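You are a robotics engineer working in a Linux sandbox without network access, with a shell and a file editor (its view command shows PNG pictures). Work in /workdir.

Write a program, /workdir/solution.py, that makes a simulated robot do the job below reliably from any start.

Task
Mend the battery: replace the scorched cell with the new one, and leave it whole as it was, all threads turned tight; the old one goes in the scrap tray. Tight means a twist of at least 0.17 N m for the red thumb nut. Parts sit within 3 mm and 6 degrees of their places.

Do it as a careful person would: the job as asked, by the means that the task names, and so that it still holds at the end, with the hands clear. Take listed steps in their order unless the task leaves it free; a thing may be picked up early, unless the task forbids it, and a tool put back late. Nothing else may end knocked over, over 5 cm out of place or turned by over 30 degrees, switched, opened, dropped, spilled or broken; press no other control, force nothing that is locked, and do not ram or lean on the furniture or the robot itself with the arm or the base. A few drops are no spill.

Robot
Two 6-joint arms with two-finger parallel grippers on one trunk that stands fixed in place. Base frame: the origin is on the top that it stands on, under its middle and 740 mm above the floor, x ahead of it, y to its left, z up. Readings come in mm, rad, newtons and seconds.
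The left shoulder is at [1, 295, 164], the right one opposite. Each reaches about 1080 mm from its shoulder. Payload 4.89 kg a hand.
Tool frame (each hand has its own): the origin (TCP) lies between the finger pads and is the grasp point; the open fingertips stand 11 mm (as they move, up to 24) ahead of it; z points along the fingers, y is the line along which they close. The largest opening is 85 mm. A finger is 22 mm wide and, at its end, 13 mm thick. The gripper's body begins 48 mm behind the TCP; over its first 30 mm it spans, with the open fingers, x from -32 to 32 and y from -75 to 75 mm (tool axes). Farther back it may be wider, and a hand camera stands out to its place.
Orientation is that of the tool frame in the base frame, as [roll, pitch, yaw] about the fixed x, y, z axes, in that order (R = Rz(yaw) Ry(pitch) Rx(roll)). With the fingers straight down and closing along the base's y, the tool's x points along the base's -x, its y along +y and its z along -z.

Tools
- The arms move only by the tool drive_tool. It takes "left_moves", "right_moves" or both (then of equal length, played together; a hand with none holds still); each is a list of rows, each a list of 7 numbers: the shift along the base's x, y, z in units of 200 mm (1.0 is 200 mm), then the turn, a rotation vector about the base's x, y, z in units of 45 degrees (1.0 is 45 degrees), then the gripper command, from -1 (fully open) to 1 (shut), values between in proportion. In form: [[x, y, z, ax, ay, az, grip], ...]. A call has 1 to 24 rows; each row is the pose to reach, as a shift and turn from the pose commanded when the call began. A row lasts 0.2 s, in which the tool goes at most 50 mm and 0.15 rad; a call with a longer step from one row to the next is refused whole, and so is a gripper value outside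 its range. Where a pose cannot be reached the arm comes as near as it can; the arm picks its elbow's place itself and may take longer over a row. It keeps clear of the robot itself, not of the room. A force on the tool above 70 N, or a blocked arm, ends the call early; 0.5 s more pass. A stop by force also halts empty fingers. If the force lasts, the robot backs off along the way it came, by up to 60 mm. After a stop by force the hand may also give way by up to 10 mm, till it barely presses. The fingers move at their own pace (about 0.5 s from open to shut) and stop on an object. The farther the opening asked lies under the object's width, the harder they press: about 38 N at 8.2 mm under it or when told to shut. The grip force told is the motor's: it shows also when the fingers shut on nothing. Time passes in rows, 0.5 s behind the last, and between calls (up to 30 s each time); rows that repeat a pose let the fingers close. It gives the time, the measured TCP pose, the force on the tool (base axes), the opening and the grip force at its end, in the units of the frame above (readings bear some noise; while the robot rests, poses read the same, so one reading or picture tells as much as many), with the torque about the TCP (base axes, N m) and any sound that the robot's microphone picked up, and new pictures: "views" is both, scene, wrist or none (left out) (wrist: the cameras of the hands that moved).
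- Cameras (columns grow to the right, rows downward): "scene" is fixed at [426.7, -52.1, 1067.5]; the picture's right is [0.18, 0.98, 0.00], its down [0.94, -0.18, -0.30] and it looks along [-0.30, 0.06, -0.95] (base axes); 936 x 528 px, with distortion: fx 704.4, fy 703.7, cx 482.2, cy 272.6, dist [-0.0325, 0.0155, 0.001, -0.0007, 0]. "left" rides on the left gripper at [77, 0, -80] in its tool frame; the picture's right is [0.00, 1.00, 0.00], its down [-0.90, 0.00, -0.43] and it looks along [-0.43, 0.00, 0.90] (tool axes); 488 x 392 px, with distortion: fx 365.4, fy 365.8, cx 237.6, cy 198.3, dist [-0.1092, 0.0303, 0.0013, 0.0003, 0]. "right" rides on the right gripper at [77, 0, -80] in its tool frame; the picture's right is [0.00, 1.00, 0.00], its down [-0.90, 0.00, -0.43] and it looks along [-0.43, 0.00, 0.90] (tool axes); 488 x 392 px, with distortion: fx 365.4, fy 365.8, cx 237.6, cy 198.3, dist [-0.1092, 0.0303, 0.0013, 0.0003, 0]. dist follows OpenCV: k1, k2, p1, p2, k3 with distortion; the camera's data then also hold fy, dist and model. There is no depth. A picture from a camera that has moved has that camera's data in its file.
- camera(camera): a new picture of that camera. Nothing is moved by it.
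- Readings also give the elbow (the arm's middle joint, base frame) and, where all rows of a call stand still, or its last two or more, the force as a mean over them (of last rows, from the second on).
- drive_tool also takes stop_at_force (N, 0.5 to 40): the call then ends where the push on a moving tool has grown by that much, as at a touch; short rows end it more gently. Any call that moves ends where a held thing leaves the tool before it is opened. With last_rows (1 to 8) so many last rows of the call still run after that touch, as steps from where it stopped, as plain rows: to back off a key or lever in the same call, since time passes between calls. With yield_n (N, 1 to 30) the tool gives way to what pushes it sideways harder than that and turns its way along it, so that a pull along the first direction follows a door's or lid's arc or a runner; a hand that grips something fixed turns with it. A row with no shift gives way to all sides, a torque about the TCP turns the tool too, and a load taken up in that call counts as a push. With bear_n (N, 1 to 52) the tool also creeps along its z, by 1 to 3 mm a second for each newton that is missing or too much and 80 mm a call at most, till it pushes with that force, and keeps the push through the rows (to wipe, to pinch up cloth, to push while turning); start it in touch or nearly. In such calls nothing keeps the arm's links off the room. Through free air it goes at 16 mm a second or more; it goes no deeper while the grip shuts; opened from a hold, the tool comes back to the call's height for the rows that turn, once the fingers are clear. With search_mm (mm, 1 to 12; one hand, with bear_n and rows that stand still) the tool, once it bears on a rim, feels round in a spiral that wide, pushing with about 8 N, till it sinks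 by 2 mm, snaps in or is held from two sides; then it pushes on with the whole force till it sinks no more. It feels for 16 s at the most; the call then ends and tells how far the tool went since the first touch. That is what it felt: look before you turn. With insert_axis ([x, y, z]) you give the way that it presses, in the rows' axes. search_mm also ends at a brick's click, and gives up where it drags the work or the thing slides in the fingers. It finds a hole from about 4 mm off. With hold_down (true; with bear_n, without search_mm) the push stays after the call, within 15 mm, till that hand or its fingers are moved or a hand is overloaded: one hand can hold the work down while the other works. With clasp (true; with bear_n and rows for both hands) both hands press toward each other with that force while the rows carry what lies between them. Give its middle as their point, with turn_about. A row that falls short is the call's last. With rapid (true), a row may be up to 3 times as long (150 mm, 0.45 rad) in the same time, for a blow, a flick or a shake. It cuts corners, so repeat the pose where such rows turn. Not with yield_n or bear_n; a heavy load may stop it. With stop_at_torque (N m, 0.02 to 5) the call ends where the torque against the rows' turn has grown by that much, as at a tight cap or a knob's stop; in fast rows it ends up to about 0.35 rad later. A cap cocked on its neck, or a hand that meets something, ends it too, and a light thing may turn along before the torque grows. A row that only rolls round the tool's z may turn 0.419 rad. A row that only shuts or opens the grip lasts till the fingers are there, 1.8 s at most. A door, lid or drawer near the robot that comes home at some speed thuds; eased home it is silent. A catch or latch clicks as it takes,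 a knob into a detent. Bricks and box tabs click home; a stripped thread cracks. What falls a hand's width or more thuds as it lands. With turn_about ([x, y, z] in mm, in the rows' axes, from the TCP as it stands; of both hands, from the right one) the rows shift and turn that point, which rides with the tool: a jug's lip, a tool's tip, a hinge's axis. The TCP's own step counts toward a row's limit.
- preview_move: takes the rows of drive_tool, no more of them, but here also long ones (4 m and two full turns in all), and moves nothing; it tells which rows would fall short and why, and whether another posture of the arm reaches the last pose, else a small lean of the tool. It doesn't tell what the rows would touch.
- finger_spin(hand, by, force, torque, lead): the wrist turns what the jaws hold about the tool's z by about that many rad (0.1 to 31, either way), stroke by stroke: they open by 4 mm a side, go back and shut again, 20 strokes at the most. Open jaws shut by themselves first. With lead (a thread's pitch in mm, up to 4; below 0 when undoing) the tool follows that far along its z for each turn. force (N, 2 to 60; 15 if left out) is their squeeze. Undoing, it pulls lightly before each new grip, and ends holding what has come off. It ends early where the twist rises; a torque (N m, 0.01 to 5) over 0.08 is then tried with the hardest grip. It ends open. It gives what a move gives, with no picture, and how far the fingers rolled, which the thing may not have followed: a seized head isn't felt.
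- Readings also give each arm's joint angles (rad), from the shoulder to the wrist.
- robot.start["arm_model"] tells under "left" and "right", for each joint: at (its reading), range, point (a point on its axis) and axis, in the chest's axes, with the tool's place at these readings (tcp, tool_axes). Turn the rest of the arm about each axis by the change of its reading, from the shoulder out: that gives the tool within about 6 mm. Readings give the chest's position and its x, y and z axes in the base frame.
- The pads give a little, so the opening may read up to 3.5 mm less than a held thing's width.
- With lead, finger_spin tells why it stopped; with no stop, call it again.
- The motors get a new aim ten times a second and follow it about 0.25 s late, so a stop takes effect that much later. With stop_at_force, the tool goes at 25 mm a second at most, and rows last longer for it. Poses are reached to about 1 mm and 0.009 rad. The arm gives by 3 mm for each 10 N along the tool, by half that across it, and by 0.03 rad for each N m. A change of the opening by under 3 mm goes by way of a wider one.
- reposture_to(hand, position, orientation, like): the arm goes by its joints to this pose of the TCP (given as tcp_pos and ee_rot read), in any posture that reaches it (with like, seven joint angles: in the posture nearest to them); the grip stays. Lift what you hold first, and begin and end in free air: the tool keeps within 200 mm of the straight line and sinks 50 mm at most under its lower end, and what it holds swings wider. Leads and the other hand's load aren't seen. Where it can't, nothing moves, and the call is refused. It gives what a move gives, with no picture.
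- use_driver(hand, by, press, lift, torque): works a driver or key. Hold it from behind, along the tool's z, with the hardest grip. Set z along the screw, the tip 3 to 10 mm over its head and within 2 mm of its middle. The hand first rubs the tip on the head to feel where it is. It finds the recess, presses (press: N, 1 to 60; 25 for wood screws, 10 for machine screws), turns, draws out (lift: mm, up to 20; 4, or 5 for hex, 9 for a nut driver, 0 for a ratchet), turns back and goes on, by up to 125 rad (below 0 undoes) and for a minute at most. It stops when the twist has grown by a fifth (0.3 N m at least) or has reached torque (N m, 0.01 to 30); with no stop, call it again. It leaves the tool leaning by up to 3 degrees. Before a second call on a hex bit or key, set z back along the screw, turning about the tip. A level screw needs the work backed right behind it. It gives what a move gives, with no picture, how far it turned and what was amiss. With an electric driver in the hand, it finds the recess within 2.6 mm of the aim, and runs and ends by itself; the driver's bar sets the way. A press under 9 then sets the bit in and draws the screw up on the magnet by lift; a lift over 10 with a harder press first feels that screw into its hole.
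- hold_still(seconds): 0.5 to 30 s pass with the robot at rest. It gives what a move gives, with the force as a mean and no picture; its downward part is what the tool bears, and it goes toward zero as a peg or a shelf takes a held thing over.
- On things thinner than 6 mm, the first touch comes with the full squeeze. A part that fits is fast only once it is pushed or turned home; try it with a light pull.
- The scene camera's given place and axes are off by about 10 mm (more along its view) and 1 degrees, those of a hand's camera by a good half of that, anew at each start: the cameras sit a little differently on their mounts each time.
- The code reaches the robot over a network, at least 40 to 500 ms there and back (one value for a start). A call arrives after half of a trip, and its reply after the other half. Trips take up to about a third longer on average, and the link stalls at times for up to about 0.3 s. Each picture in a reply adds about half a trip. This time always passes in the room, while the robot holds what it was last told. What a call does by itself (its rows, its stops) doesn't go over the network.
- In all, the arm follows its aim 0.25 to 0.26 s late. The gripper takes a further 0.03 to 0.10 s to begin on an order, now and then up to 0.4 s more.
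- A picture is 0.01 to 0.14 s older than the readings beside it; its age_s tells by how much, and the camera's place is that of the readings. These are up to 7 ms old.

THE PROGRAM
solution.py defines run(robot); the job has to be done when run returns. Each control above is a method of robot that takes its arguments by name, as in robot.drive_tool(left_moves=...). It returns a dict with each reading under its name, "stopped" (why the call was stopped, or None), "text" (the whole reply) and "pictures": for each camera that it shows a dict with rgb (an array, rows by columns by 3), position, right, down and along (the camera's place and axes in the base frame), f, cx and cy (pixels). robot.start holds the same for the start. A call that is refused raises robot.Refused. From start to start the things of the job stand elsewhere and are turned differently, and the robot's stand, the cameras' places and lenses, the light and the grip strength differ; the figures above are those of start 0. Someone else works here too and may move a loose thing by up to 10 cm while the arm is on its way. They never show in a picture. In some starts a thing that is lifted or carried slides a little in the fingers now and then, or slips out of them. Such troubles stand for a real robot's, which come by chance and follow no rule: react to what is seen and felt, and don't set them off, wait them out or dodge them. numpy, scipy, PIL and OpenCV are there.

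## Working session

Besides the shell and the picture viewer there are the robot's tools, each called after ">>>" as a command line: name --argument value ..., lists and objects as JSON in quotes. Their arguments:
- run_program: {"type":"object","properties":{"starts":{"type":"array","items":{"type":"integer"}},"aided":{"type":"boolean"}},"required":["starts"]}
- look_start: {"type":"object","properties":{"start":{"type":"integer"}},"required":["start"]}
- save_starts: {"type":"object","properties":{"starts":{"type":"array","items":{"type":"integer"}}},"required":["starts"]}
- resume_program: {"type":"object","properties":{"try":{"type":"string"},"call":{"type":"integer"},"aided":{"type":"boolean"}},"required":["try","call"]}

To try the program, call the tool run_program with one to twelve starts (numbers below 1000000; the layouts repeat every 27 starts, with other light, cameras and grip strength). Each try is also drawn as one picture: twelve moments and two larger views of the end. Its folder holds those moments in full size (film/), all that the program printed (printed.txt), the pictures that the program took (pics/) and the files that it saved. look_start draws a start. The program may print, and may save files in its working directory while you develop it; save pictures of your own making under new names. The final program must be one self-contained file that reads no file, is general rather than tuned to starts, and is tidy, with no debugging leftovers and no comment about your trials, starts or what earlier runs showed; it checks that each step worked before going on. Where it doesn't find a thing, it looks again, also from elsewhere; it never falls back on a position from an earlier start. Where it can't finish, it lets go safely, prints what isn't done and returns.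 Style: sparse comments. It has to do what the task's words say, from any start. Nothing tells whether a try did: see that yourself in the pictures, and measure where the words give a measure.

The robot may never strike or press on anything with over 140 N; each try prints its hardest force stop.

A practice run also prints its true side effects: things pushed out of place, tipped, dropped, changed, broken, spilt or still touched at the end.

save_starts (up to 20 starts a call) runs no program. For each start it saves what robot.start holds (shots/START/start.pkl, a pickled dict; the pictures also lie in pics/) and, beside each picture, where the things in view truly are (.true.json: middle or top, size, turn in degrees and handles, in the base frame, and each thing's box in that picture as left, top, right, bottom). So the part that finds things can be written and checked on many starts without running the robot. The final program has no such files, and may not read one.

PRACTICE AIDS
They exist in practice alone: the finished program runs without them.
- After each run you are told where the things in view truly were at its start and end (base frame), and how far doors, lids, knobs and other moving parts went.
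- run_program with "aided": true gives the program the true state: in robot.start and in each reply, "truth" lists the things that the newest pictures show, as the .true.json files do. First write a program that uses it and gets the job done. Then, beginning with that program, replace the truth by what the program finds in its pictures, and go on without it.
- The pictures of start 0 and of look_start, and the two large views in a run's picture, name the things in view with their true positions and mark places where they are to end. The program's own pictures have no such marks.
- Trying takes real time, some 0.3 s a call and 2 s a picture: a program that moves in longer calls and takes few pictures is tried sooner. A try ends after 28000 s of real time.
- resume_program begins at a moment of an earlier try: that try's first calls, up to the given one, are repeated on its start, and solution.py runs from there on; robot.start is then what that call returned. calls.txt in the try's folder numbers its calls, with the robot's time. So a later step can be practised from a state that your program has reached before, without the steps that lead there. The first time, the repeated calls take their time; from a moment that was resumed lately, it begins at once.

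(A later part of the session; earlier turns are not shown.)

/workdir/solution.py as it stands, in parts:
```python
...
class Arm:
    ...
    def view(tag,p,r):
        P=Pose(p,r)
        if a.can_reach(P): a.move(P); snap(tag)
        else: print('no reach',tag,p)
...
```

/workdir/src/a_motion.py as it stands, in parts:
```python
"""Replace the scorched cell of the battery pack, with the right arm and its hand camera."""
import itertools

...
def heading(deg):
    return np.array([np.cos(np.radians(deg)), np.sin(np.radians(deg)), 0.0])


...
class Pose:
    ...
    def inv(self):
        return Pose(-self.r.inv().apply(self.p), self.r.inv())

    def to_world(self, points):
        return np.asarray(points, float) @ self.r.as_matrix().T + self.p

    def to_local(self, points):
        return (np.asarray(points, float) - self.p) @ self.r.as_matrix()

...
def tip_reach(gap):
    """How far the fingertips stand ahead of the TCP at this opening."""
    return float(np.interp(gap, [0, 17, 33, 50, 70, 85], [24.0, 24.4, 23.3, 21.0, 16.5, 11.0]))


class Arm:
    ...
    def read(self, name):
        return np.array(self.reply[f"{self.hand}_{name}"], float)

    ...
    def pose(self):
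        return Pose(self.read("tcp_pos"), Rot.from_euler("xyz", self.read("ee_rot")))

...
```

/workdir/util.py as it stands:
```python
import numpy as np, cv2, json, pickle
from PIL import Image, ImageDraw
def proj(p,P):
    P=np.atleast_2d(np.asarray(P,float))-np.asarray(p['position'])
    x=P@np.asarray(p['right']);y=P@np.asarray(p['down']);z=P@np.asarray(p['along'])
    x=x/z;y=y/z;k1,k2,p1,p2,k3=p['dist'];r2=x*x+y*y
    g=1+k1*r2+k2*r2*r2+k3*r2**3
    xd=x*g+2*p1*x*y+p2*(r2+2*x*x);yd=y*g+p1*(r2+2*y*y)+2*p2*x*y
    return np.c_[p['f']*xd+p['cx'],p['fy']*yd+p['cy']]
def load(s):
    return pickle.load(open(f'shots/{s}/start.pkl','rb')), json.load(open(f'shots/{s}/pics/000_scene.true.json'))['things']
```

View /workdir/v/a.png

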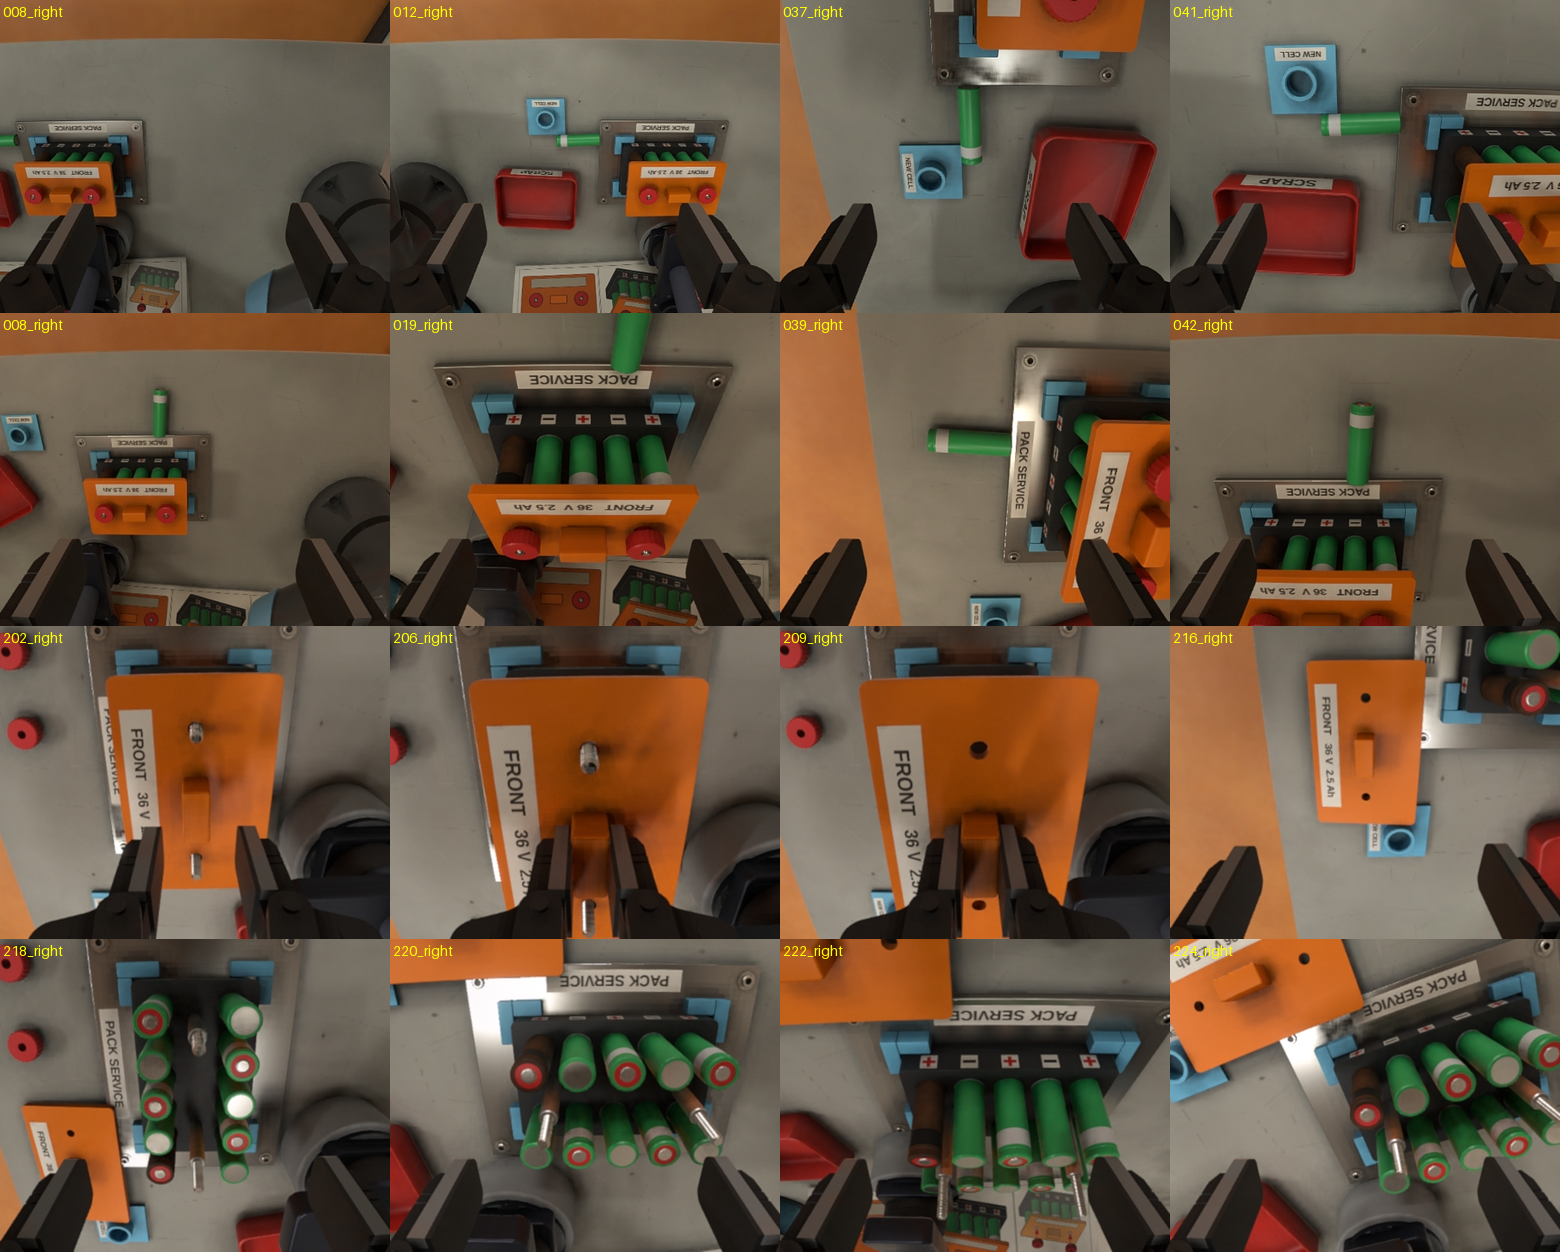

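```bash
cd /workdir; python3 - <<'E'
import pickle,numpy as np,cv2
from util import *
from scipy.spatial.transform import Rotation as Rot
def px(p,P,r=2):
    u,v=proj(p,P)[0].round().astype(int); return np.median(p['rgb'][v-r:v+r+1,u-r:u+r+1].reshape(-1,3),0)
def hsv(c): 
    h=cv2.cvtColor(np.float32([[c]])/255,cv2.COLOR_RGB2HSV)[0,0]; return [round(float(h[0])),round(float(h[1]),2),round(float(h[2]),2)]
for s in (4,18,23,7):
    out,T=pickle.load(open(f'runs/013_start{s}/data.pkl','rb')); D={p['tag']:p for p in out}
    p=D['c3']; R=Rot.from_euler('xyz',p['rot'])
    print(s,'cam',R.inv().apply(p['position']-p['tcp']).round(1),R.inv().apply(p['along']).round(3),p['f'],p['cx'],p['cy'],p['dist'], p['rgb'].shape)
    print(T['orange pack lid'],T['new cell'], T['scrap tray']) if s==7 else 0
    for tag in D:
        p=D[tag]; a=p['rgb'].reshape(-1,3).astype(float); sat=(a.max(1)-a.min(1))/(a.max(1)+1)
        m=(sat<0.35)&(a.max(1)>60)
        print('   ',tag,np.median(a[m],0),end='')
    print()
# camera variety in all shots
for s in range(0,40,2):
    st,_=load(s); p=st['pictures']['right']; R=Rot.from_euler('xyz',st['right_ee_rot'])
    print(s,R.inv().apply(np.array(p['position'])-st['right_tcp_pos']).round(0),R.inv().apply(p['along']).round(2),round(p['f']),np.round(p['dist'][:2],2),p['rgb'].shape[:2])
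E
```

```text
4 cam [ 76.    0.9 -79.7] [-0.43   0.     0.903] 365.4 237.6 198.3 [-0.1092  0.0303  0.0013  0.0003  0.    ] (392, 488, 3)
    scene [114. 110.  94.]    s1 [107.  98.  83.]    s2 [108.  99.  83.]    c1 [97. 88. 74.]    c2 [90. 82. 68.]    c3 [92. 83. 69.]    c4 [107.  97.  82.]    c5 [109. 100.  84.]    c6 [99. 89. 75.]    n1 [95. 86. 73.]    n2 [99. 90. 75.]    t1 [111. 102.  86.]
18 cam [ 76.2   0.7 -79.8] [-0.431 -0.     0.903] 365.4 237.6 198.3 [-0.1092  0.0303  0.0013  0.0003  0.    ] (392, 488, 3)
    scene [119. 110.  96.]    s1 [101.  98.  86.]    s2 [113. 109.  96.]    c1 [101.  97.  85.]    c2 [109. 104.  92.]    c3 [108. 104.  91.]    c4 [122. 118. 105.]    c5 [124. 118. 105.]    c6 [114. 109.  96.]    n1 [102.  98.  87.]    n2 [107. 102.  90.]    t1 [106. 102.  90.]
23 cam [ 78.1   1.  -79.6] [-0.433  0.     0.902] 365.4 237.6 198.3 [-0.1092  0.0303  0.0013  0.0003  0.    ] (392, 488, 3)
    scene [114. 131. 135.]    s1 [130. 128. 124.]    s2 [124. 124. 120.]    c1 [119. 116. 112.]    c2 [118. 116. 111.]    c3 [104. 102.  98.]    c4 [125. 123. 119.]    c5 [130. 128. 124.]    c6 [122. 121. 117.]    n1 [133. 132. 128.]    n2 [126. 124. 120.]    t1 [117. 117. 113.]
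7 cam [ 76.9   0.8 -79.8] [-0.43  -0.001  0.903] 365.4 237.6 198.3 [-0.1092  0.0303  0.0013  0.0003  0.    ] (392, 488, 3)
{'name': 'orange pack lid', 'centre': [130.0, -80.0, 91.0], 'size': [132.0, 84.0, 27.0], 'yaw': 90.0, 'tilt': 0, 'foot_top_z': [77.0, 104.0]} {'name': 'new cell', 'centre': [238.0, -108.0, 9.0], 'size': [18.0, 18.0, 65.0], 'yaw': 86.0, 'tilt': 90, 'foot_top_z': [-2.0, 20.0]} {'name': 'scrap tray', 'centre': [106.0, 175.0, 15.0], 'size': [130.0, 100.0, 30.0], 'yaw': 118.0, 'tilt': 0, 'foot_top_z': [0.0, 30.0]}
    scene [123. 105.  88.]    s1 [105.  94.  77.]    s2 [108.  97.  80.]    c1 [105.  94.  77.]    c2 [107.  96.  79.]    c3 [107.  95.  78.]    c4 [111. 102.  85.]    c5 [121. 109.  91.]    c6 [108.  97.  80.]    n1 [121. 109.  90.]    n2 [101.  90.  74.]    t1 [106.  95.  78.]
0 [ 77.   1. -80.] [-0.43 -0.    0.9 ] 365 [-0.11  0.03] (392, 488)
2 [ 76.  -0. -80.] [-0.43 -0.    0.9 ] 365 [-0.11  0.03] (392, 488)
4 [ 78.  -0. -80.] [-0.43 -0.    0.9 ] 365 [-0.11  0.03] (392, 488)
6 [ 77.   1. -80.] [-0.43 -0.    0.9 ] 365 [-0.11  0.03] (392, 488)
8 [ 77.  -0. -80.] [-0.43 -0.    0.9 ] 365 [-0.11  0.03] (392, 488)
10 [ 77.  -1. -79.] [-0.43 -0.    0.9 ] 365 [-0.11  0.03] (392, 488)
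12 [ 78.   0. -80.] [-0.43  0.    0.9 ] 365 [-0.11  0.03] (392, 488)
14 [ 76.   1. -80.] [-0.43  0.    0.9 ] 365 [-0.11  0.03] (392, 488)
16 [ 76.  -1. -80.] [-0.43 -0.    0.9 ] 365 [-0.11  0.03] (392, 488)
18 [ 78.  -1. -80.] [-0.43 -0.    0.9 ] 365 [-0.11  0.03] (392, 488)
20 [ 78.  -1. -79.] [-0.43  0.    0.9 ] 365 [-0.11  0.03] (392, 488)
22 [ 77.  -1. -80.] [-0.43  0.    0.9 ] 365 [-0.11  0.03] (392, 488)
24 [ 76.  -1. -80.] [-0.43  0.    0.9 ] 365 [-0.11  0.03] (392, 488)
26 [ 77.  -1. -79.] [-0.43 -0.    0.9 ] 365 [-0.11  0.03] (392, 488)
28 [ 78.  -1. -80.] [-0.43 -0.    0.9 ] 365 [-0.11  0.03] (392, 488)
30 [ 78.   1. -80.] [-0.43 -0.    0.9 ] 365 [-0.11  0.03] (392, 488)
32 [ 77.   1. -80.] [-0.43  0.    0.9 ] 365 [-0.11  0.03] (392, 488)
34 [ 77.  -1. -80.] [-0.43 -0.    0.9 ] 365 [-0.11  0.03] (392, 488)
36 [ 77.  -1. -80.] [-0.43  0.    0.9 ] 365 [-0.11  0.03] (392, 488)
38 [ 76.   1. -80.] [-0.43  0.    0.9 ] 365 [-0.11  0.03] (392, 488)
```

```bash
cd /workdir; cat > /tmp/col.py <<'E'
import pickle,numpy as np,cv2,sys
sys.path.insert(0,'/workdir')
from util import *
from PIL import Image
rows=[]
for s in (4,18,23,7):
    out,T=pickle.load(open(f'runs/013_start{s}/data.pkl','rb')); D={p['tag']:p for p in out}
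    a=D['s1']['rgb'].reshape(-1,3).astype(float); sat=(a.max(1)-a.min(1))/(a.max(1)+1); m=(sat<0.35)&(a.max(1)>60)
    t=np.median(a[m],0); gain=t.mean()/t
    H=np.zeros((100,360))
    for tag in ('c2','c3','c4','n1','t1'):
        im=(D[tag]['rgb']*gain/255).astype(np.float32); im=cv2.GaussianBlur(im,(0,0),0.7)
        h=cv2.cvtColor(im,cv2.COLOR_RGB2HSV).reshape(-1,3); k=h[:,2]>0.1
        H+=np.histogram2d(h[k,1],(h[k,0]+60)%360,bins=(100,360),range=((0,1),(0,360)))[0]
    rows.append(np.clip(np.log1p(H)*32,0,255).astype(np.uint8))
im=cv2.resize(np.vstack(rows),None,fx=3,fy=2,interpolation=cv2.INTER_NEAREST); im=cv2.cvtColor(im,cv2.COLOR_GRAY2RGB)
for h in range(-60,300,20):
    cv2.line(im,((h+60)*3,0),((h+60)*3,800),(90,0,0),1); cv2.putText(im,str(h),((h+60)*3,12),0,0.4,(255,255,0))
for y in range(0,800,50): cv2.line(im,(0,y),(1080,y),(0,70,0) if y%200 else (0,255,0),1)
Image.fromarray(im).save('v/t.png')
E
python3 /tmp/col.py
```

```text
(no output)
```

View /workdir/v/t.png

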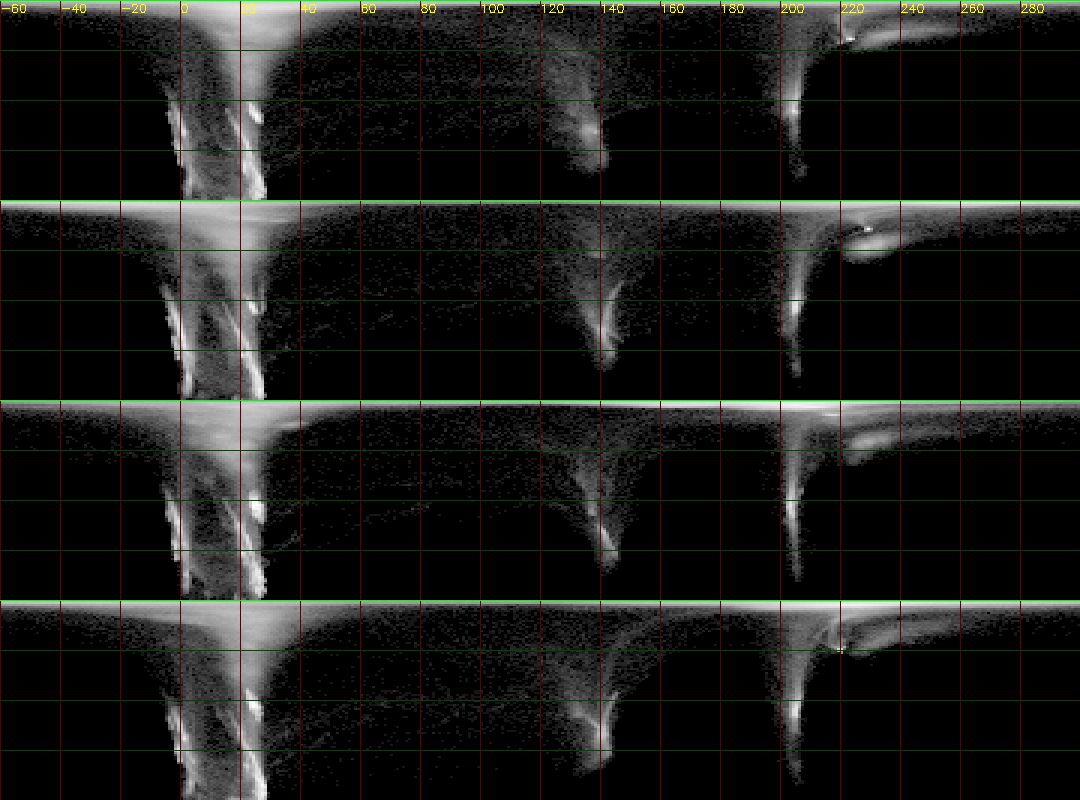

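```bash
cd /workdir; cat > src/b_vision.py <<'E'


class Solid:
    """A prism with rounded upright edges, placed by its middle; full rounding makes a cylinder."""

    def __init__(self, size, corner=0.0, pose=None):
        self.size, self.corner = np.array(size, float), corner
        self.pose = pose or Pose([0, 0, 0])
        arc = np.array([heading(a)[:2] for a in np.linspace(0, 90, 9 if corner else 1)])
        quarter = self.size[:2] / 2 - corner + corner * arc
        rim = np.vstack([quarter * s for s in itertools.product((1, -1), repeat=2)])
        self.shape = np.vstack([np.c_[rim, np.full(len(rim), z / 2)] for z in (size[2], -size[2])])

    def at(self, pose):
        placed = copy.copy(self)
        placed.pose = pose * self.pose
        return placed

    @property
    def corners(self):
        return self.pose.to_world(self.shape)

    def distance(self, points):
        q = np.abs(self.pose.to_local(points)) - self.size / 2 + [self.corner, self.corner, 0]
        flat = np.linalg.norm(np.maximum(q[:, :2], 0), axis=1) + np.minimum(q[:, :2].max(1), 0) - self.corner
        return np.where((flat > 0) & (q[:, 2] > 0), np.hypot(flat, q[:, 2]), np.maximum(flat, q[:, 2]))

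    def points(self, spacing):
        axes = [np.linspace(-s / 2, s / 2, int(s / spacing) + 2) for s in self.size]
        grid = self.pose.to_world(np.array(list(itertools.product(*axes))))
        return np.vstack([grid[np.abs(self.distance(grid)) < 0.1], self.corners])


def block(x, y, z, corner=0.0):
    """The solid that spans the given (from, to) ranges."""
    spans = np.array([x, y, z], float)
    return Solid(np.abs(spans[:, 1] - spans[:, 0]), corner, Pose(spans.mean(1)))


def finger_blocks(gap):
    tip, inner = tip_reach(gap), gap / 2
    return [part for s in (1, -1) for part in (
        block((-11, 11), (s * inner, s * (inner + 13)), (tip - 50, tip)),
        block((-16, 16), (s * inner, s * min(inner + 36, 75)), (-50, tip - 50)))]


# hue from, hue to (degrees), least saturation, least and greatest brightness
COLOURS = {"red": (-25, 9, 0.42, 0.10, 1.1), "orange": (11, 34, 0.54, 0.22, 1.1),
           "green": (100, 170, 0.30, 0.08, 1.1), "blue": (190, 215, 0.33, 0.15, 1.1),
           "brown": (10, 36, 0.42, 0.06, 0.42)}


class Eye:
    """What is learnt about the hand camera: its colour cast and the error of its given place."""

    def __init__(self):
        self.gains = None
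        self.fix = Pose([0, 0, 0])

    def balance(self, rgb):
        if self.gains is None:
            pixels = rgb.reshape(-1, 3).astype(float)
            top = pixels.max(1)
            grey = np.median(pixels[(top > 50) & (pixels.min(1) > 0.6 * top)], axis=0)
            self.gains = grey.mean() / grey
        return (rgb * self.gains / 255).astype(np.float32)


class View:
    """One undistorted picture of the hand camera."""

    def __init__(self, eye, picture, tool, gap):
        self.eye = eye
        axes = np.array([picture[name] for name in ("right", "down", "along")]).T
        self.given = Pose(picture["position"], Rot.from_matrix(axes))
        self.focal = np.array([picture["f"], picture.get("fy", picture["f"])])
        self.centre = np.array([picture["cx"], picture["cy"]])
        lens = np.vstack([np.c_[np.diag(self.focal), self.centre], [0, 0, 1]])
        dist = np.array(picture.get("dist", np.zeros(5)), float)
        rgb = cv2.undistort(eye.balance(picture["rgb"]), lens, dist)
        hue, self.saturation, self.value = cv2.split(cv2.cvtColor(cv2.GaussianBlur(rgb, (0, 0), 0.7), cv2.COLOR_RGB2HSV))
        self.hue = (hue + 60) % 360 - 60
        frame = cv2.undistort(np.ones(hue.shape, np.uint8), lens, dist)
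        self.open = cv2.erode(frame, np.ones((5, 5)), borderValue=0) > 0
        self.open &= ~self.cover([part.at(tool) for part in finger_blocks(gap)], grow=4)

    @property
    def camera(self):
        return self.given * self.eye.fix

    def project(self, points):
        local = self.camera.to_local(points)
        return local[:, :2] / np.maximum(local[:, 2:], 5.0) * self.focal + self.centre

    def on_level(self, pixels, z):
        """Where the rays through these pixels meet the height z."""
        camera = self.camera
        rays = camera.r.apply(np.c_[(pixels - self.centre) / self.focal, np.ones(len(pixels))])
        return camera.p + rays * (z - camera.p[2]) / np.minimum(rays[:, 2:], -0.05)

    def scale(self, point):
        return self.focal[0] / np.linalg.norm(point - self.camera.p)

    def cover(self, solids, grow=0):
        canvas = np.zeros(self.hue.shape, np.uint8)
        for solid in solids:
            hull = cv2.convexHull(np.round(self.project(solid.corners) * 8).astype(np.int32))
            cv2.fillConvexPoly(canvas, hull, 1, shift=3)
        return cv2.dilate(canvas, round_kernel(grow)) > 0

    def mask(self, colour):
        first, last, saturation, dim, bright = COLOURS[colour]
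        return ((self.hue > first) & (self.hue < last) & (self.saturation > saturation)
                & (self.value > dim) & (self.value < bright) & self.open)

    def share(self, colour, solid):
        """How much of the solid's visible outline the colour fills."""
        area = self.cover([solid]) & self.open
        return (self.mask(colour) & area).sum() / max(area.sum(), 1)

    def bare(self, points):
        """Which of these points on the table show nothing but the table."""
        value = cv2.medianBlur(self.value, 5)
        grey = (cv2.medianBlur(self.saturation, 5) < 0.2) & self.open
        if not grey.any():
            return np.zeros(len(points), bool)
        grey &= np.abs(value / np.median(value[grey]) - 1) < 0.5
        u, v = np.round(self.project(points)).astype(int).T
        return grey[np.clip(v, 0, grey.shape[0] - 1), np.clip(u, 0, grey.shape[1] - 1)]


def round_kernel(radius):
    return cv2.getStructuringElement(cv2.MORPH_ELLIPSE, (2 * int(radius) + 1,) * 2)


class Patch:
    """A region of one colour in a view, with the trustworthy points of its outer edge."""

    def __init__(self, view, region, visible):
        self.view, self.visible = view, visible
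        contours = cv2.findContours(region.astype(np.uint8), cv2.RETR_EXTERNAL, cv2.CHAIN_APPROX_NONE)[0]
        edge = np.vstack(contours)[:, 0]
        self.hull = cv2.convexHull(edge)[:, 0]
        self.region = cv2.drawContours(np.zeros(region.shape, np.uint8), contours, -1, 1, -1) > 0
        free = cv2.erode(visible.astype(np.uint8), round_kernel(2))[edge[:, 1], edge[:, 0]] > 0
        edge = edge[free & (outside(edge, self.hull) > -2.0)]
        self.edge = edge[::len(edge) // 150 + 1]

    def misfit(self, solid):
        return outside(self.edge, self.view.project(solid.corners)) + 0.5

    def overlap(self, solid):
        model = self.view.cover([solid]) & self.visible
        return (model & self.region).sum() / max((model | self.region).sum(), 1)


def outside(points, cloud):
    """Signed distance of the points from the convex hull of the cloud."""
    hull = cloud[cv2.convexHull(cloud.astype(np.float32), returnPoints=False)[:, 0]].astype(float)
    side = np.roll(hull, -1, axis=0) - hull
    normal = side[:, ::-1] * [1, -1] / np.maximum(np.linalg.norm(side, axis=1, keepdims=True), 1e-9)
    return (points @ normal.T - (hull * normal).sum(1)).max(1)


def patches(view, colour, bridge=0.0, hidden=()):
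    """The patches of a colour, with gaps of up to `bridge` pixels closed."""
    visible = view.open & ~view.cover(hidden, grow=3)
    mask = cv2.morphologyEx((view.mask(colour) & visible).astype(np.uint8), cv2.MORPH_OPEN, np.ones((2, 2)), anchor=(0, 0))
    mask = np.roll(mask, (1, 1), (0, 1))
    count, labels = cv2.connectedComponents(cv2.dilate(mask, round_kernel(bridge / 2)))
    regions = [(labels == i) & (mask > 0) for i in range(1, count)]
    found = [Patch(view, region, visible) for region in regions if region.sum() >= 40]
    return [patch for patch in found if len(patch.edge) >= 12]


def nudged(pose, change):
    return Pose(pose.p + change[:3], Rot.from_rotvec(change[3:] / 50) * pose.r)


def solve(misfits, slack):
    """The changes that bring the misfits to zero, each held back by its slack."""
    slack = np.array(slack, float)
    free = slack > 0

    def spread(x):
        change = np.zeros(len(slack))
        change[free] = x
        return change

    result = least_squares(lambda x: np.append(misfits(spread(x)), x / slack[free]), np.zeros(free.sum()),
                           loss="soft_l1", max_nfev=30, ftol=1e-4, xtol=1e-4)
    return spread(result.x)


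def fit(solid, pose, seen, slack):
    """Move the solid from `pose` till its outline meets the patches. Gives the pose and the error in mm."""
    def misfits(change):
        placed = solid.at(nudged(pose, change))
        return np.concatenate([patch.misfit(placed) for patch in seen])

    best = nudged(pose, solve(misfits, slack))
    errors = [np.mean(np.abs(patch.misfit(solid.at(best)))) / patch.view.scale(best.p) for patch in seen]
    return best, max(errors)
E
sed -i 's/^import itertools/import copy\nimport itertools/' src/a_motion.py
cat > dev.py <<'E'
import pickle, numpy as np, cv2, time
from PIL import Image
G={}
import glob
for f in sorted(glob.glob('/workdir/src/[a-y]_*.py')): exec(open(f).read(),G)
globals().update({k:v for k,v in G.items() if not k.startswith('__')})
def views(s,run='013'):
    out,T=pickle.load(open(f'/workdir/runs/{run}_start{s}/data.pkl','rb')); eye=Eye(); V={}
    for p in out:
        if p['cam']!='right': continue
        v=View(eye,p,Pose(p['tcp'],Rot.from_euler('xyz',p['rot'])),p['gap']); v.pic=p; V[p['tag']]=v
    return eye,V,T
def draw(v,solids=(),pats=(),k=2):
    im=cv2.cvtColor(np.dstack([v.hue%360,v.saturation,v.value]),cv2.COLOR_HSV2RGB); im=np.clip(im*255*1.3,0,255).astype(np.uint8)
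    im[~v.open]=im[~v.open]//2+np.uint8([0,0,50])
    im=cv2.resize(im,None,fx=k,fy=k,interpolation=cv2.INTER_LINEAR)
    for s in solids:
        h=cv2.convexHull(np.round(((v.project(s.corners)+0.5)*k-0.5)*8).astype(np.int32)); cv2.polylines(im,[h],True,(0,255,255),1,cv2.LINE_AA,3)
    for p in pats:
        for x,y in p.edge: cv2.circle(im,(int((x+.5)*k),int((y+.5)*k)),1,(255,255,0),-1)
    return im
def sheet(ims,cols,out='/workdir/v/t.png',sc=1):
    while len(ims)%cols: ims.append(np.zeros_like(ims[0]))
    im=np.vstack([np.hstack(ims[i:i+cols]) for i in range(0,len(ims),cols)])
    if sc!=1: im=cv2.resize(im,None,fx=sc,fy=sc,interpolation=cv2.INTER_AREA)
    Image.fromarray(im).save(out)
E
cat > /tmp/cal.py <<'E'
import sys; sys.path.insert(0,'/workdir')
from dev import *
def best(ps,solid): return max(ps,key=lambda p:p.overlap(solid))
for s in (4,18,23,7):
  for tags in (['c1','c3','c4','c5','c6'],['c3','c4','c5'],['c1','c4','c5'],['c1','c3','c4']):
    eye,V,T=views(s); c=np.array(T['orange pack lid']['centre'])*[1,1,0]
    def parts(v):
        return [('orange',Solid((84+v[0],132+v[1],7),5+v[2],Pose([0,0,80.5])))]+[('red',Solid((25+v[3],25+v[3],16),12.5+v[3]/2,Pose([0,y,92]))) for y in (40,-40)]
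    P=Pose(c); t=time.time()
    seen=[(i,best(patches(V[g],col),so.at(P))) for g in tags for i,(col,so) in enumerate(parts(np.zeros(4)))]
    def mis(x):
        eye.fix=nudged(Pose([0,0,0]),x[:6]); Q=nudged(P,x[6:12]); so=[b.at(Q) for _,b in parts(x[12:])]
        return np.concatenate([p.misfit(so[i]) for i,p in seen])
    x=solve(mis,[8,8,8,1,1,1,30,30,0,0,0,10,3,3,3,3]); r=mis(x)
    print(s,len(tags),x.round(2)[[0,1,2,3,4,5,6,7,11,12,13,14,15]],np.abs(r).mean().round(2),round(time.time()-t,1))
    if len(tags)==5 and s==23:
        Q=nudged(P,x[6:12]); so=[b.at(Q) for _,b in parts(x[12:])]+[block((-75,75),(-100,100),(0,6)).at(Q),block((-47,47),(-71,71),(6,22)).at(Q)]
        sheet([draw(V[g],so,[p for _,p in seen if p.view is V[g]]) for g in ('c1','c2','c4','c6')],2,sc=0.8)
E
python3 /tmp/cal.py
```

```text
4 5 [ 4.51 -5.28 -4.76 -0.39 -0.88  1.93 -1.07 -0.46 -2.35 -0.22 -0.07 -0.63
 -3.19] 1.31 0.8
4 3 [ 8.21 -6.95 -3.47 -0.95 -1.84  3.92 -0.94 -0.18 -4.55 -0.81 -0.87 -0.91
 -3.52] 1.29 0.6
4 3 [ 4.2  -7.75 -4.43 -0.92 -0.68  0.65 -1.71 -0.41 -0.95 -0.59 -0.15 -0.79
 -3.24] 1.16 0.9
4 3 [ 0.63 -4.42 -5.13 -0.11  0.02  0.15 -0.66 -0.26 -0.28 -0.37  0.27 -0.93
 -3.15] 1.23 0.4
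18 5 [ -0.35   1.54 -10.65  -0.34   0.04   0.65  -0.91  -0.84  -0.71  -0.33
  -0.34  -0.54  -3.03] 1.27 1.0
18 3 [-4.66 -1.06 -9.68 -1.02  1.15 -1.84 -0.67 -0.89  1.98 -0.98 -0.92 -0.77
 -3.34] 1.33 0.7
18 3 [ -2.27   0.47 -10.49  -0.53   0.56  -0.26  -1.13  -1.13   0.33  -0.85
  -0.39  -0.88  -2.97] 1.26 0.4
18 3 [  2.79   2.44 -10.68  -0.2   -0.78   2.28  -1.19  -0.64  -2.57  -0.2
  -0.41  -0.91  -2.95] 1.17 0.6
23 5 [ 0.69  3.06  6.82  0.13  0.63 -0.26  0.48 -0.94  0.73 -0.51 -0.32 -0.88
 -2.67] 1.27 1.1
23 3 [ 7.26  0.84  8.04 -0.63 -1.31  3.48  0.62 -0.59 -3.5  -0.97 -0.9  -0.86
 -2.95] 1.28 0.7
23 3 [-3.33  1.5   7.04 -0.26  1.96 -4.08  0.1  -0.93  4.86 -0.86 -0.41 -1.16
 -2.68] 1.18 0.6
23 3 [-7.85  3.25  6.79  0.22  3.04 -4.89  1.05 -1.21  5.93 -0.5  -0.03 -0.9
 -2.53] 1.11 0.6
7 5 [ 2.38 -5.23  3.26 -0.48 -0.78  1.11 -0.17 -0.61 -1.26 -0.48 -0.52 -0.59
 -3.36] 1.34 0.8
7 3 [ 0.28 -6.92  4.11 -0.94 -0.26  0.19  0.05 -0.63 -0.27 -0.93 -1.19 -0.84
 -3.63] 1.4 0.7
7 3 [-1.56 -7.24  3.85 -0.9   0.28 -1.12 -0.43 -0.9   1.18 -1.01 -0.8  -0.8
 -3.5 ] 1.28 0.7
7 3 [-1.71 -4.33  3.02 -0.24  0.23 -0.98  0.05 -0.54  1.09 -0.37 -0.53 -0.79
 -3.29] 1.22 0.5
```

View /workdir/v/t.png

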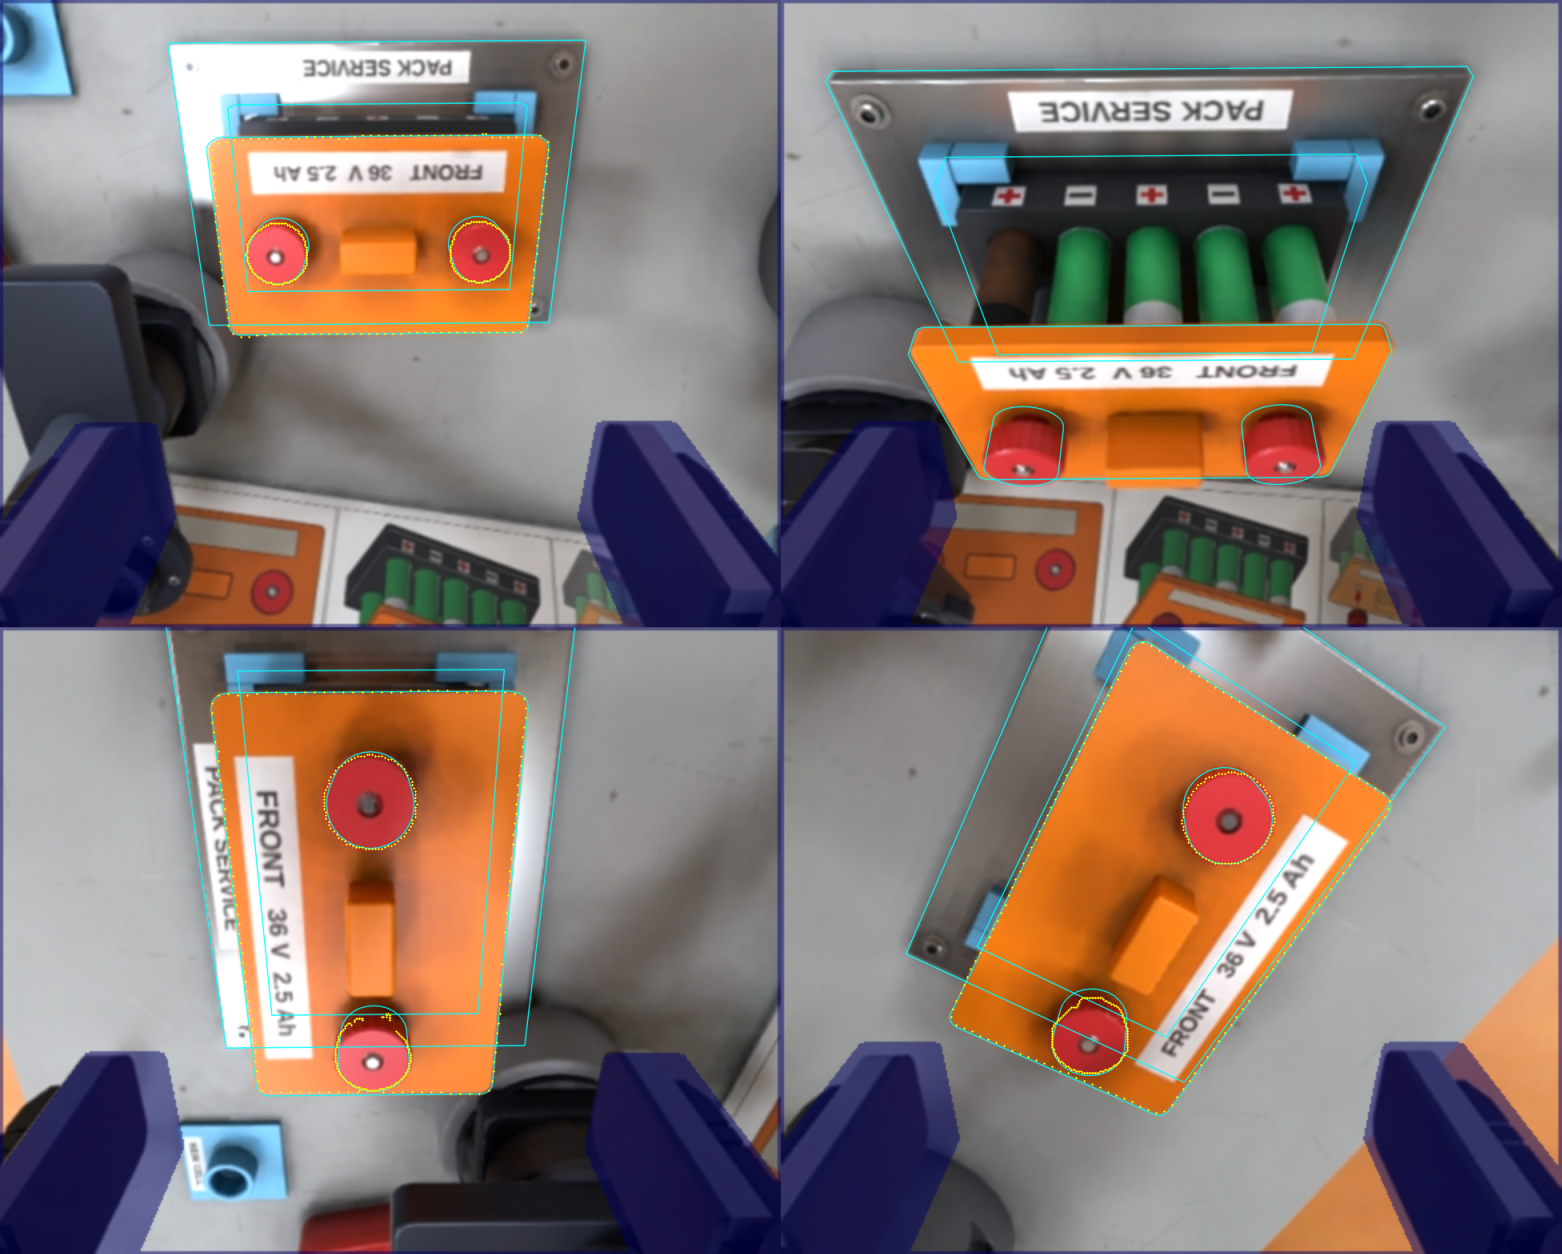

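```bash
cd /workdir; python3 - <<'E'
from PIL import Image
import glob
ims=[Image.open('runs/013_start23/pics/019_right.png').crop((110,250,200,320)),Image.open('runs/013_start7/pics/019_right.png').crop((120,260,210,330)),Image.open('runs/013_start23/pics/026_right.png').crop((190,225,280,295)),Image.open('runs/008_start0/pics/202_right.png').crop((0,100,90,170))]
f=sorted(glob.glob('runs/007_start0/pics/130*.png')+glob.glob('runs/012_start0/pics/*right.png'))
print(f)
W=Image.new('RGB',(1440,280+392))
for i,m in enumerate(ims): W.paste(m.resize((360,280),Image.BICUBIC),(360*i,0))
for i,g in enumerate([f[0],f[2],f[3]]): W.paste(Image.open(g),(480*i,280))
W.save('v/t.png')
E
```

```text
['runs/007_start0/pics/130_right.png', 'runs/012_start0/pics/290_right.png', 'runs/012_start0/pics/303_right.png', 'runs/012_start0/pics/325_right.png', 'runs/012_start0/pics/327_right.png', 'runs/012_start0/pics/332_right.png', 'runs/012_start0/pics/336_right.png', 'runs/012_start0/pics/341_right.png', 'runs/012_start0/pics/343_right.png', 'runs/012_start0/pics/372_right.png', 'runs/012_start0/pics/397_right.png']
```

View /workdir/v/t.png

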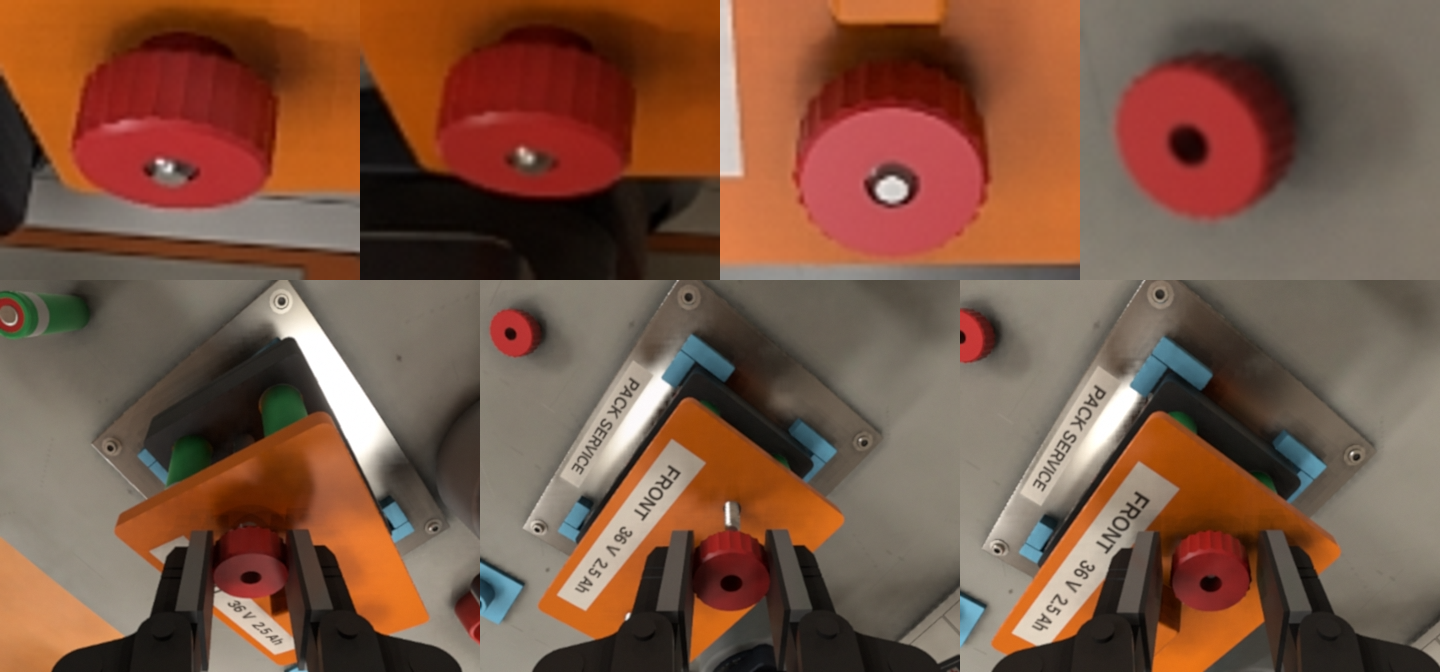

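```bash
cd /workdir; python3 - <<'E'
import re
s=open('src/b_vision.py').read()
s=s.replace('self.hue = (hue + 60) % 360 - 60','self.hue = (hue + 60) % 360 - 60 - 20 * (self.saturation - 0.5)')
s=s.replace('"red": (-25, 9, 0.42, 0.10, 1.1), "orange": (11, 34, 0.54, 0.22, 1.1)','"red": (-25, 5, 0.42, 0.10, 1.5), "orange": (7, 30, 0.50, 0.22, 1.5)').replace('0.08, 1.1), "blue": (190, 215, 0.33, 0.15, 1.1)','0.08, 1.5), "blue": (188, 215, 0.33, 0.15, 1.5)').replace('"brown": (10, 36,','"brown": (6, 32,')
open('src/b_vision.py','w').write(s)
s=open('dev.py').read().replace('v.hue%360','(v.hue+20*(v.saturation-.5))%360'); open('dev.py','w').write(s)
E
cat > /tmp/cal.py <<'E'
import sys; sys.path.insert(0,'/workdir')
from dev import *
np.set_printoptions(linewidth=200,suppress=True)
def best(ps,solid): return max(ps,key=lambda p:p.overlap(solid))
for s in (4,18,23,7):
  for tags in (['s1','s2','c1','c2','c3','c4','c5','c6'],['s1','c3','c4','c5'],['s1','s2','c3','c5'],['s1','c2','c4']):
    eye,V,T=views(s); c=np.array(T['orange pack lid']['centre'])*[1,1,0]
    def parts(v):
        return [('orange',Solid((84+v[0],132+v[1],7),4+v[2],Pose([0,0,80.5])))]+[('red',Solid((25+v[3],25+v[3],11+v[4]),12.5+v[3]/2,Pose([0,y,94.5-v[4]/2+v[5]]))) for y in (40,-40)]
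    P=Pose(c); t=time.time(); seen=[]
    sl=[8,8,8,1,1,1,30,30,0,0,0,10]+([3]*6 if len(tags)==8 else [0]*6)
    def mis(x):
        eye.fix=nudged(Pose([0,0,0]),x[:6]); Q=nudged(P,x[6:12]); so=[b.at(Q) for _,b in parts(x[12:])]
        return np.concatenate([p.misfit(so[i]) for i,p in seen])
    for rnd in range(2):
        seen=[]
        for g in tags:
            for i,(col,so) in enumerate(parts(np.zeros(6))[:1+2*rnd]):
                so=so.at(Q if rnd else P); p=best(patches(V[g],col),so)
                if p.overlap(so)>0.5: seen.append((i,p))
        x=solve(mis,sl if rnd else sl[:12]+[0]*6); r=mis(x); Q=nudged(P,x[6:12])
    print(s,len(tags),len(seen),x.round(2)[[0,1,2,3,4,5,6,7,11,12,13,14,15,16,17]],np.abs(r).mean().round(2),round(time.time()-t,1))
    if len(tags)==8 and s==4:
        so=[b.at(Q) for _,b in parts(x[12:])]+[block((-50,50),(-74,74),(6,20)).at(Q)]
        sheet([draw(V[g],so,[p for _,p in seen if p.view is V[g]]) for g in ('s1','c2','c4','c6')],2,sc=0.8)
E
python3 /tmp/cal.py
```

```text
4 8 23 [ 0.68 -4.05 -6.33 -0.17  0.12 -0.22 -1.06 -0.59  0.03  0.49  0.92  0.45 -1.38  0.16 -0.14] 0.72 1.1
4 4 12 [ 0.57 -3.66 -6.68 -0.11  0.15 -0.27 -1.09 -0.69  0.21  0.    0.    0.    0.    0.    0.  ] 1.03 0.5
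4 4 11 [ 0.35 -3.71 -6.21 -0.14  0.21 -0.19 -1.07 -0.82  0.06  0.    0.    0.    0.    0.    0.  ] 0.96 0.5
4 3 9 [ 0.83 -3.76 -6.7  -0.13  0.04 -0.46 -0.99 -0.45  0.42  0.    0.    0.    0.    0.    0.  ] 1.1 0.4
18 8 24 [ -1.55   3.83 -11.96   0.1    0.35   0.15  -0.86  -0.97  -0.12   0.41   0.51   0.74  -1.38  -0.61  -0.41] 0.61 1.6
18 4 12 [ -1.48   5.39 -12.81   0.46   0.36  -0.23  -0.99  -1.06   0.27   0.     0.     0.     0.     0.     0.  ] 1.06 0.6
18 4 12 [ -1.42   4.13 -12.35   0.16   0.34   0.13  -0.9   -0.92  -0.1    0.     0.     0.     0.     0.     0.  ] 1.04 0.8
18 3 9 [ -2.02   5.65 -13.25   0.52   0.47  -0.27  -0.94  -1.44   0.3    0.     0.     0.     0.     0.     0.  ] 0.92 0.6
23 8 23 [ 1.47  4.1   6.03  0.32  0.39  0.34  0.48 -0.97  0.03  0.04  0.36  0.33 -1.33 -0.44 -0.29] 0.64 1.6
23 4 12 [ 1.55  4.58  5.42  0.4   0.39  0.26  0.45 -1.03  0.21  0.    0.    0.    0.    0.    0.  ] 1.03 0.6
23 4 11 [ 1.23  4.46  5.73  0.37  0.44  0.37  0.4  -1.05  0.03  0.    0.    0.    0.    0.    0.  ] 0.97 0.6
23 3 9 [ 1.82  4.32  5.2   0.4   0.33 -0.02  0.55 -1.28  0.42  0.    0.    0.    0.    0.    0.  ] 1.02 0.5
7 8 23 [ 0.18 -3.33  1.88 -0.1  -0.2  -0.   -0.16 -0.73 -0.05  0.25  0.39  0.72 -1.51  0.02 -0.15] 0.67 1.2
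7 4 12 [ 0.14 -2.71  1.14  0.06 -0.18 -0.28 -0.22 -0.92  0.27  0.    0.    0.    0.    0.    0.  ] 1.05 0.7
7 4 11 [ 0.24 -3.06  1.46 -0.03 -0.19  0.01 -0.13 -0.89 -0.05  0.    0.    0.    0.    0.    0.  ] 0.98 0.6
7 3 9 [ 0.1  -2.94  1.35 -0.03 -0.17  0.01 -0.38 -0.75  0.06  0.    0.    0.    0.    0.    0.  ] 1.1 0.4
```

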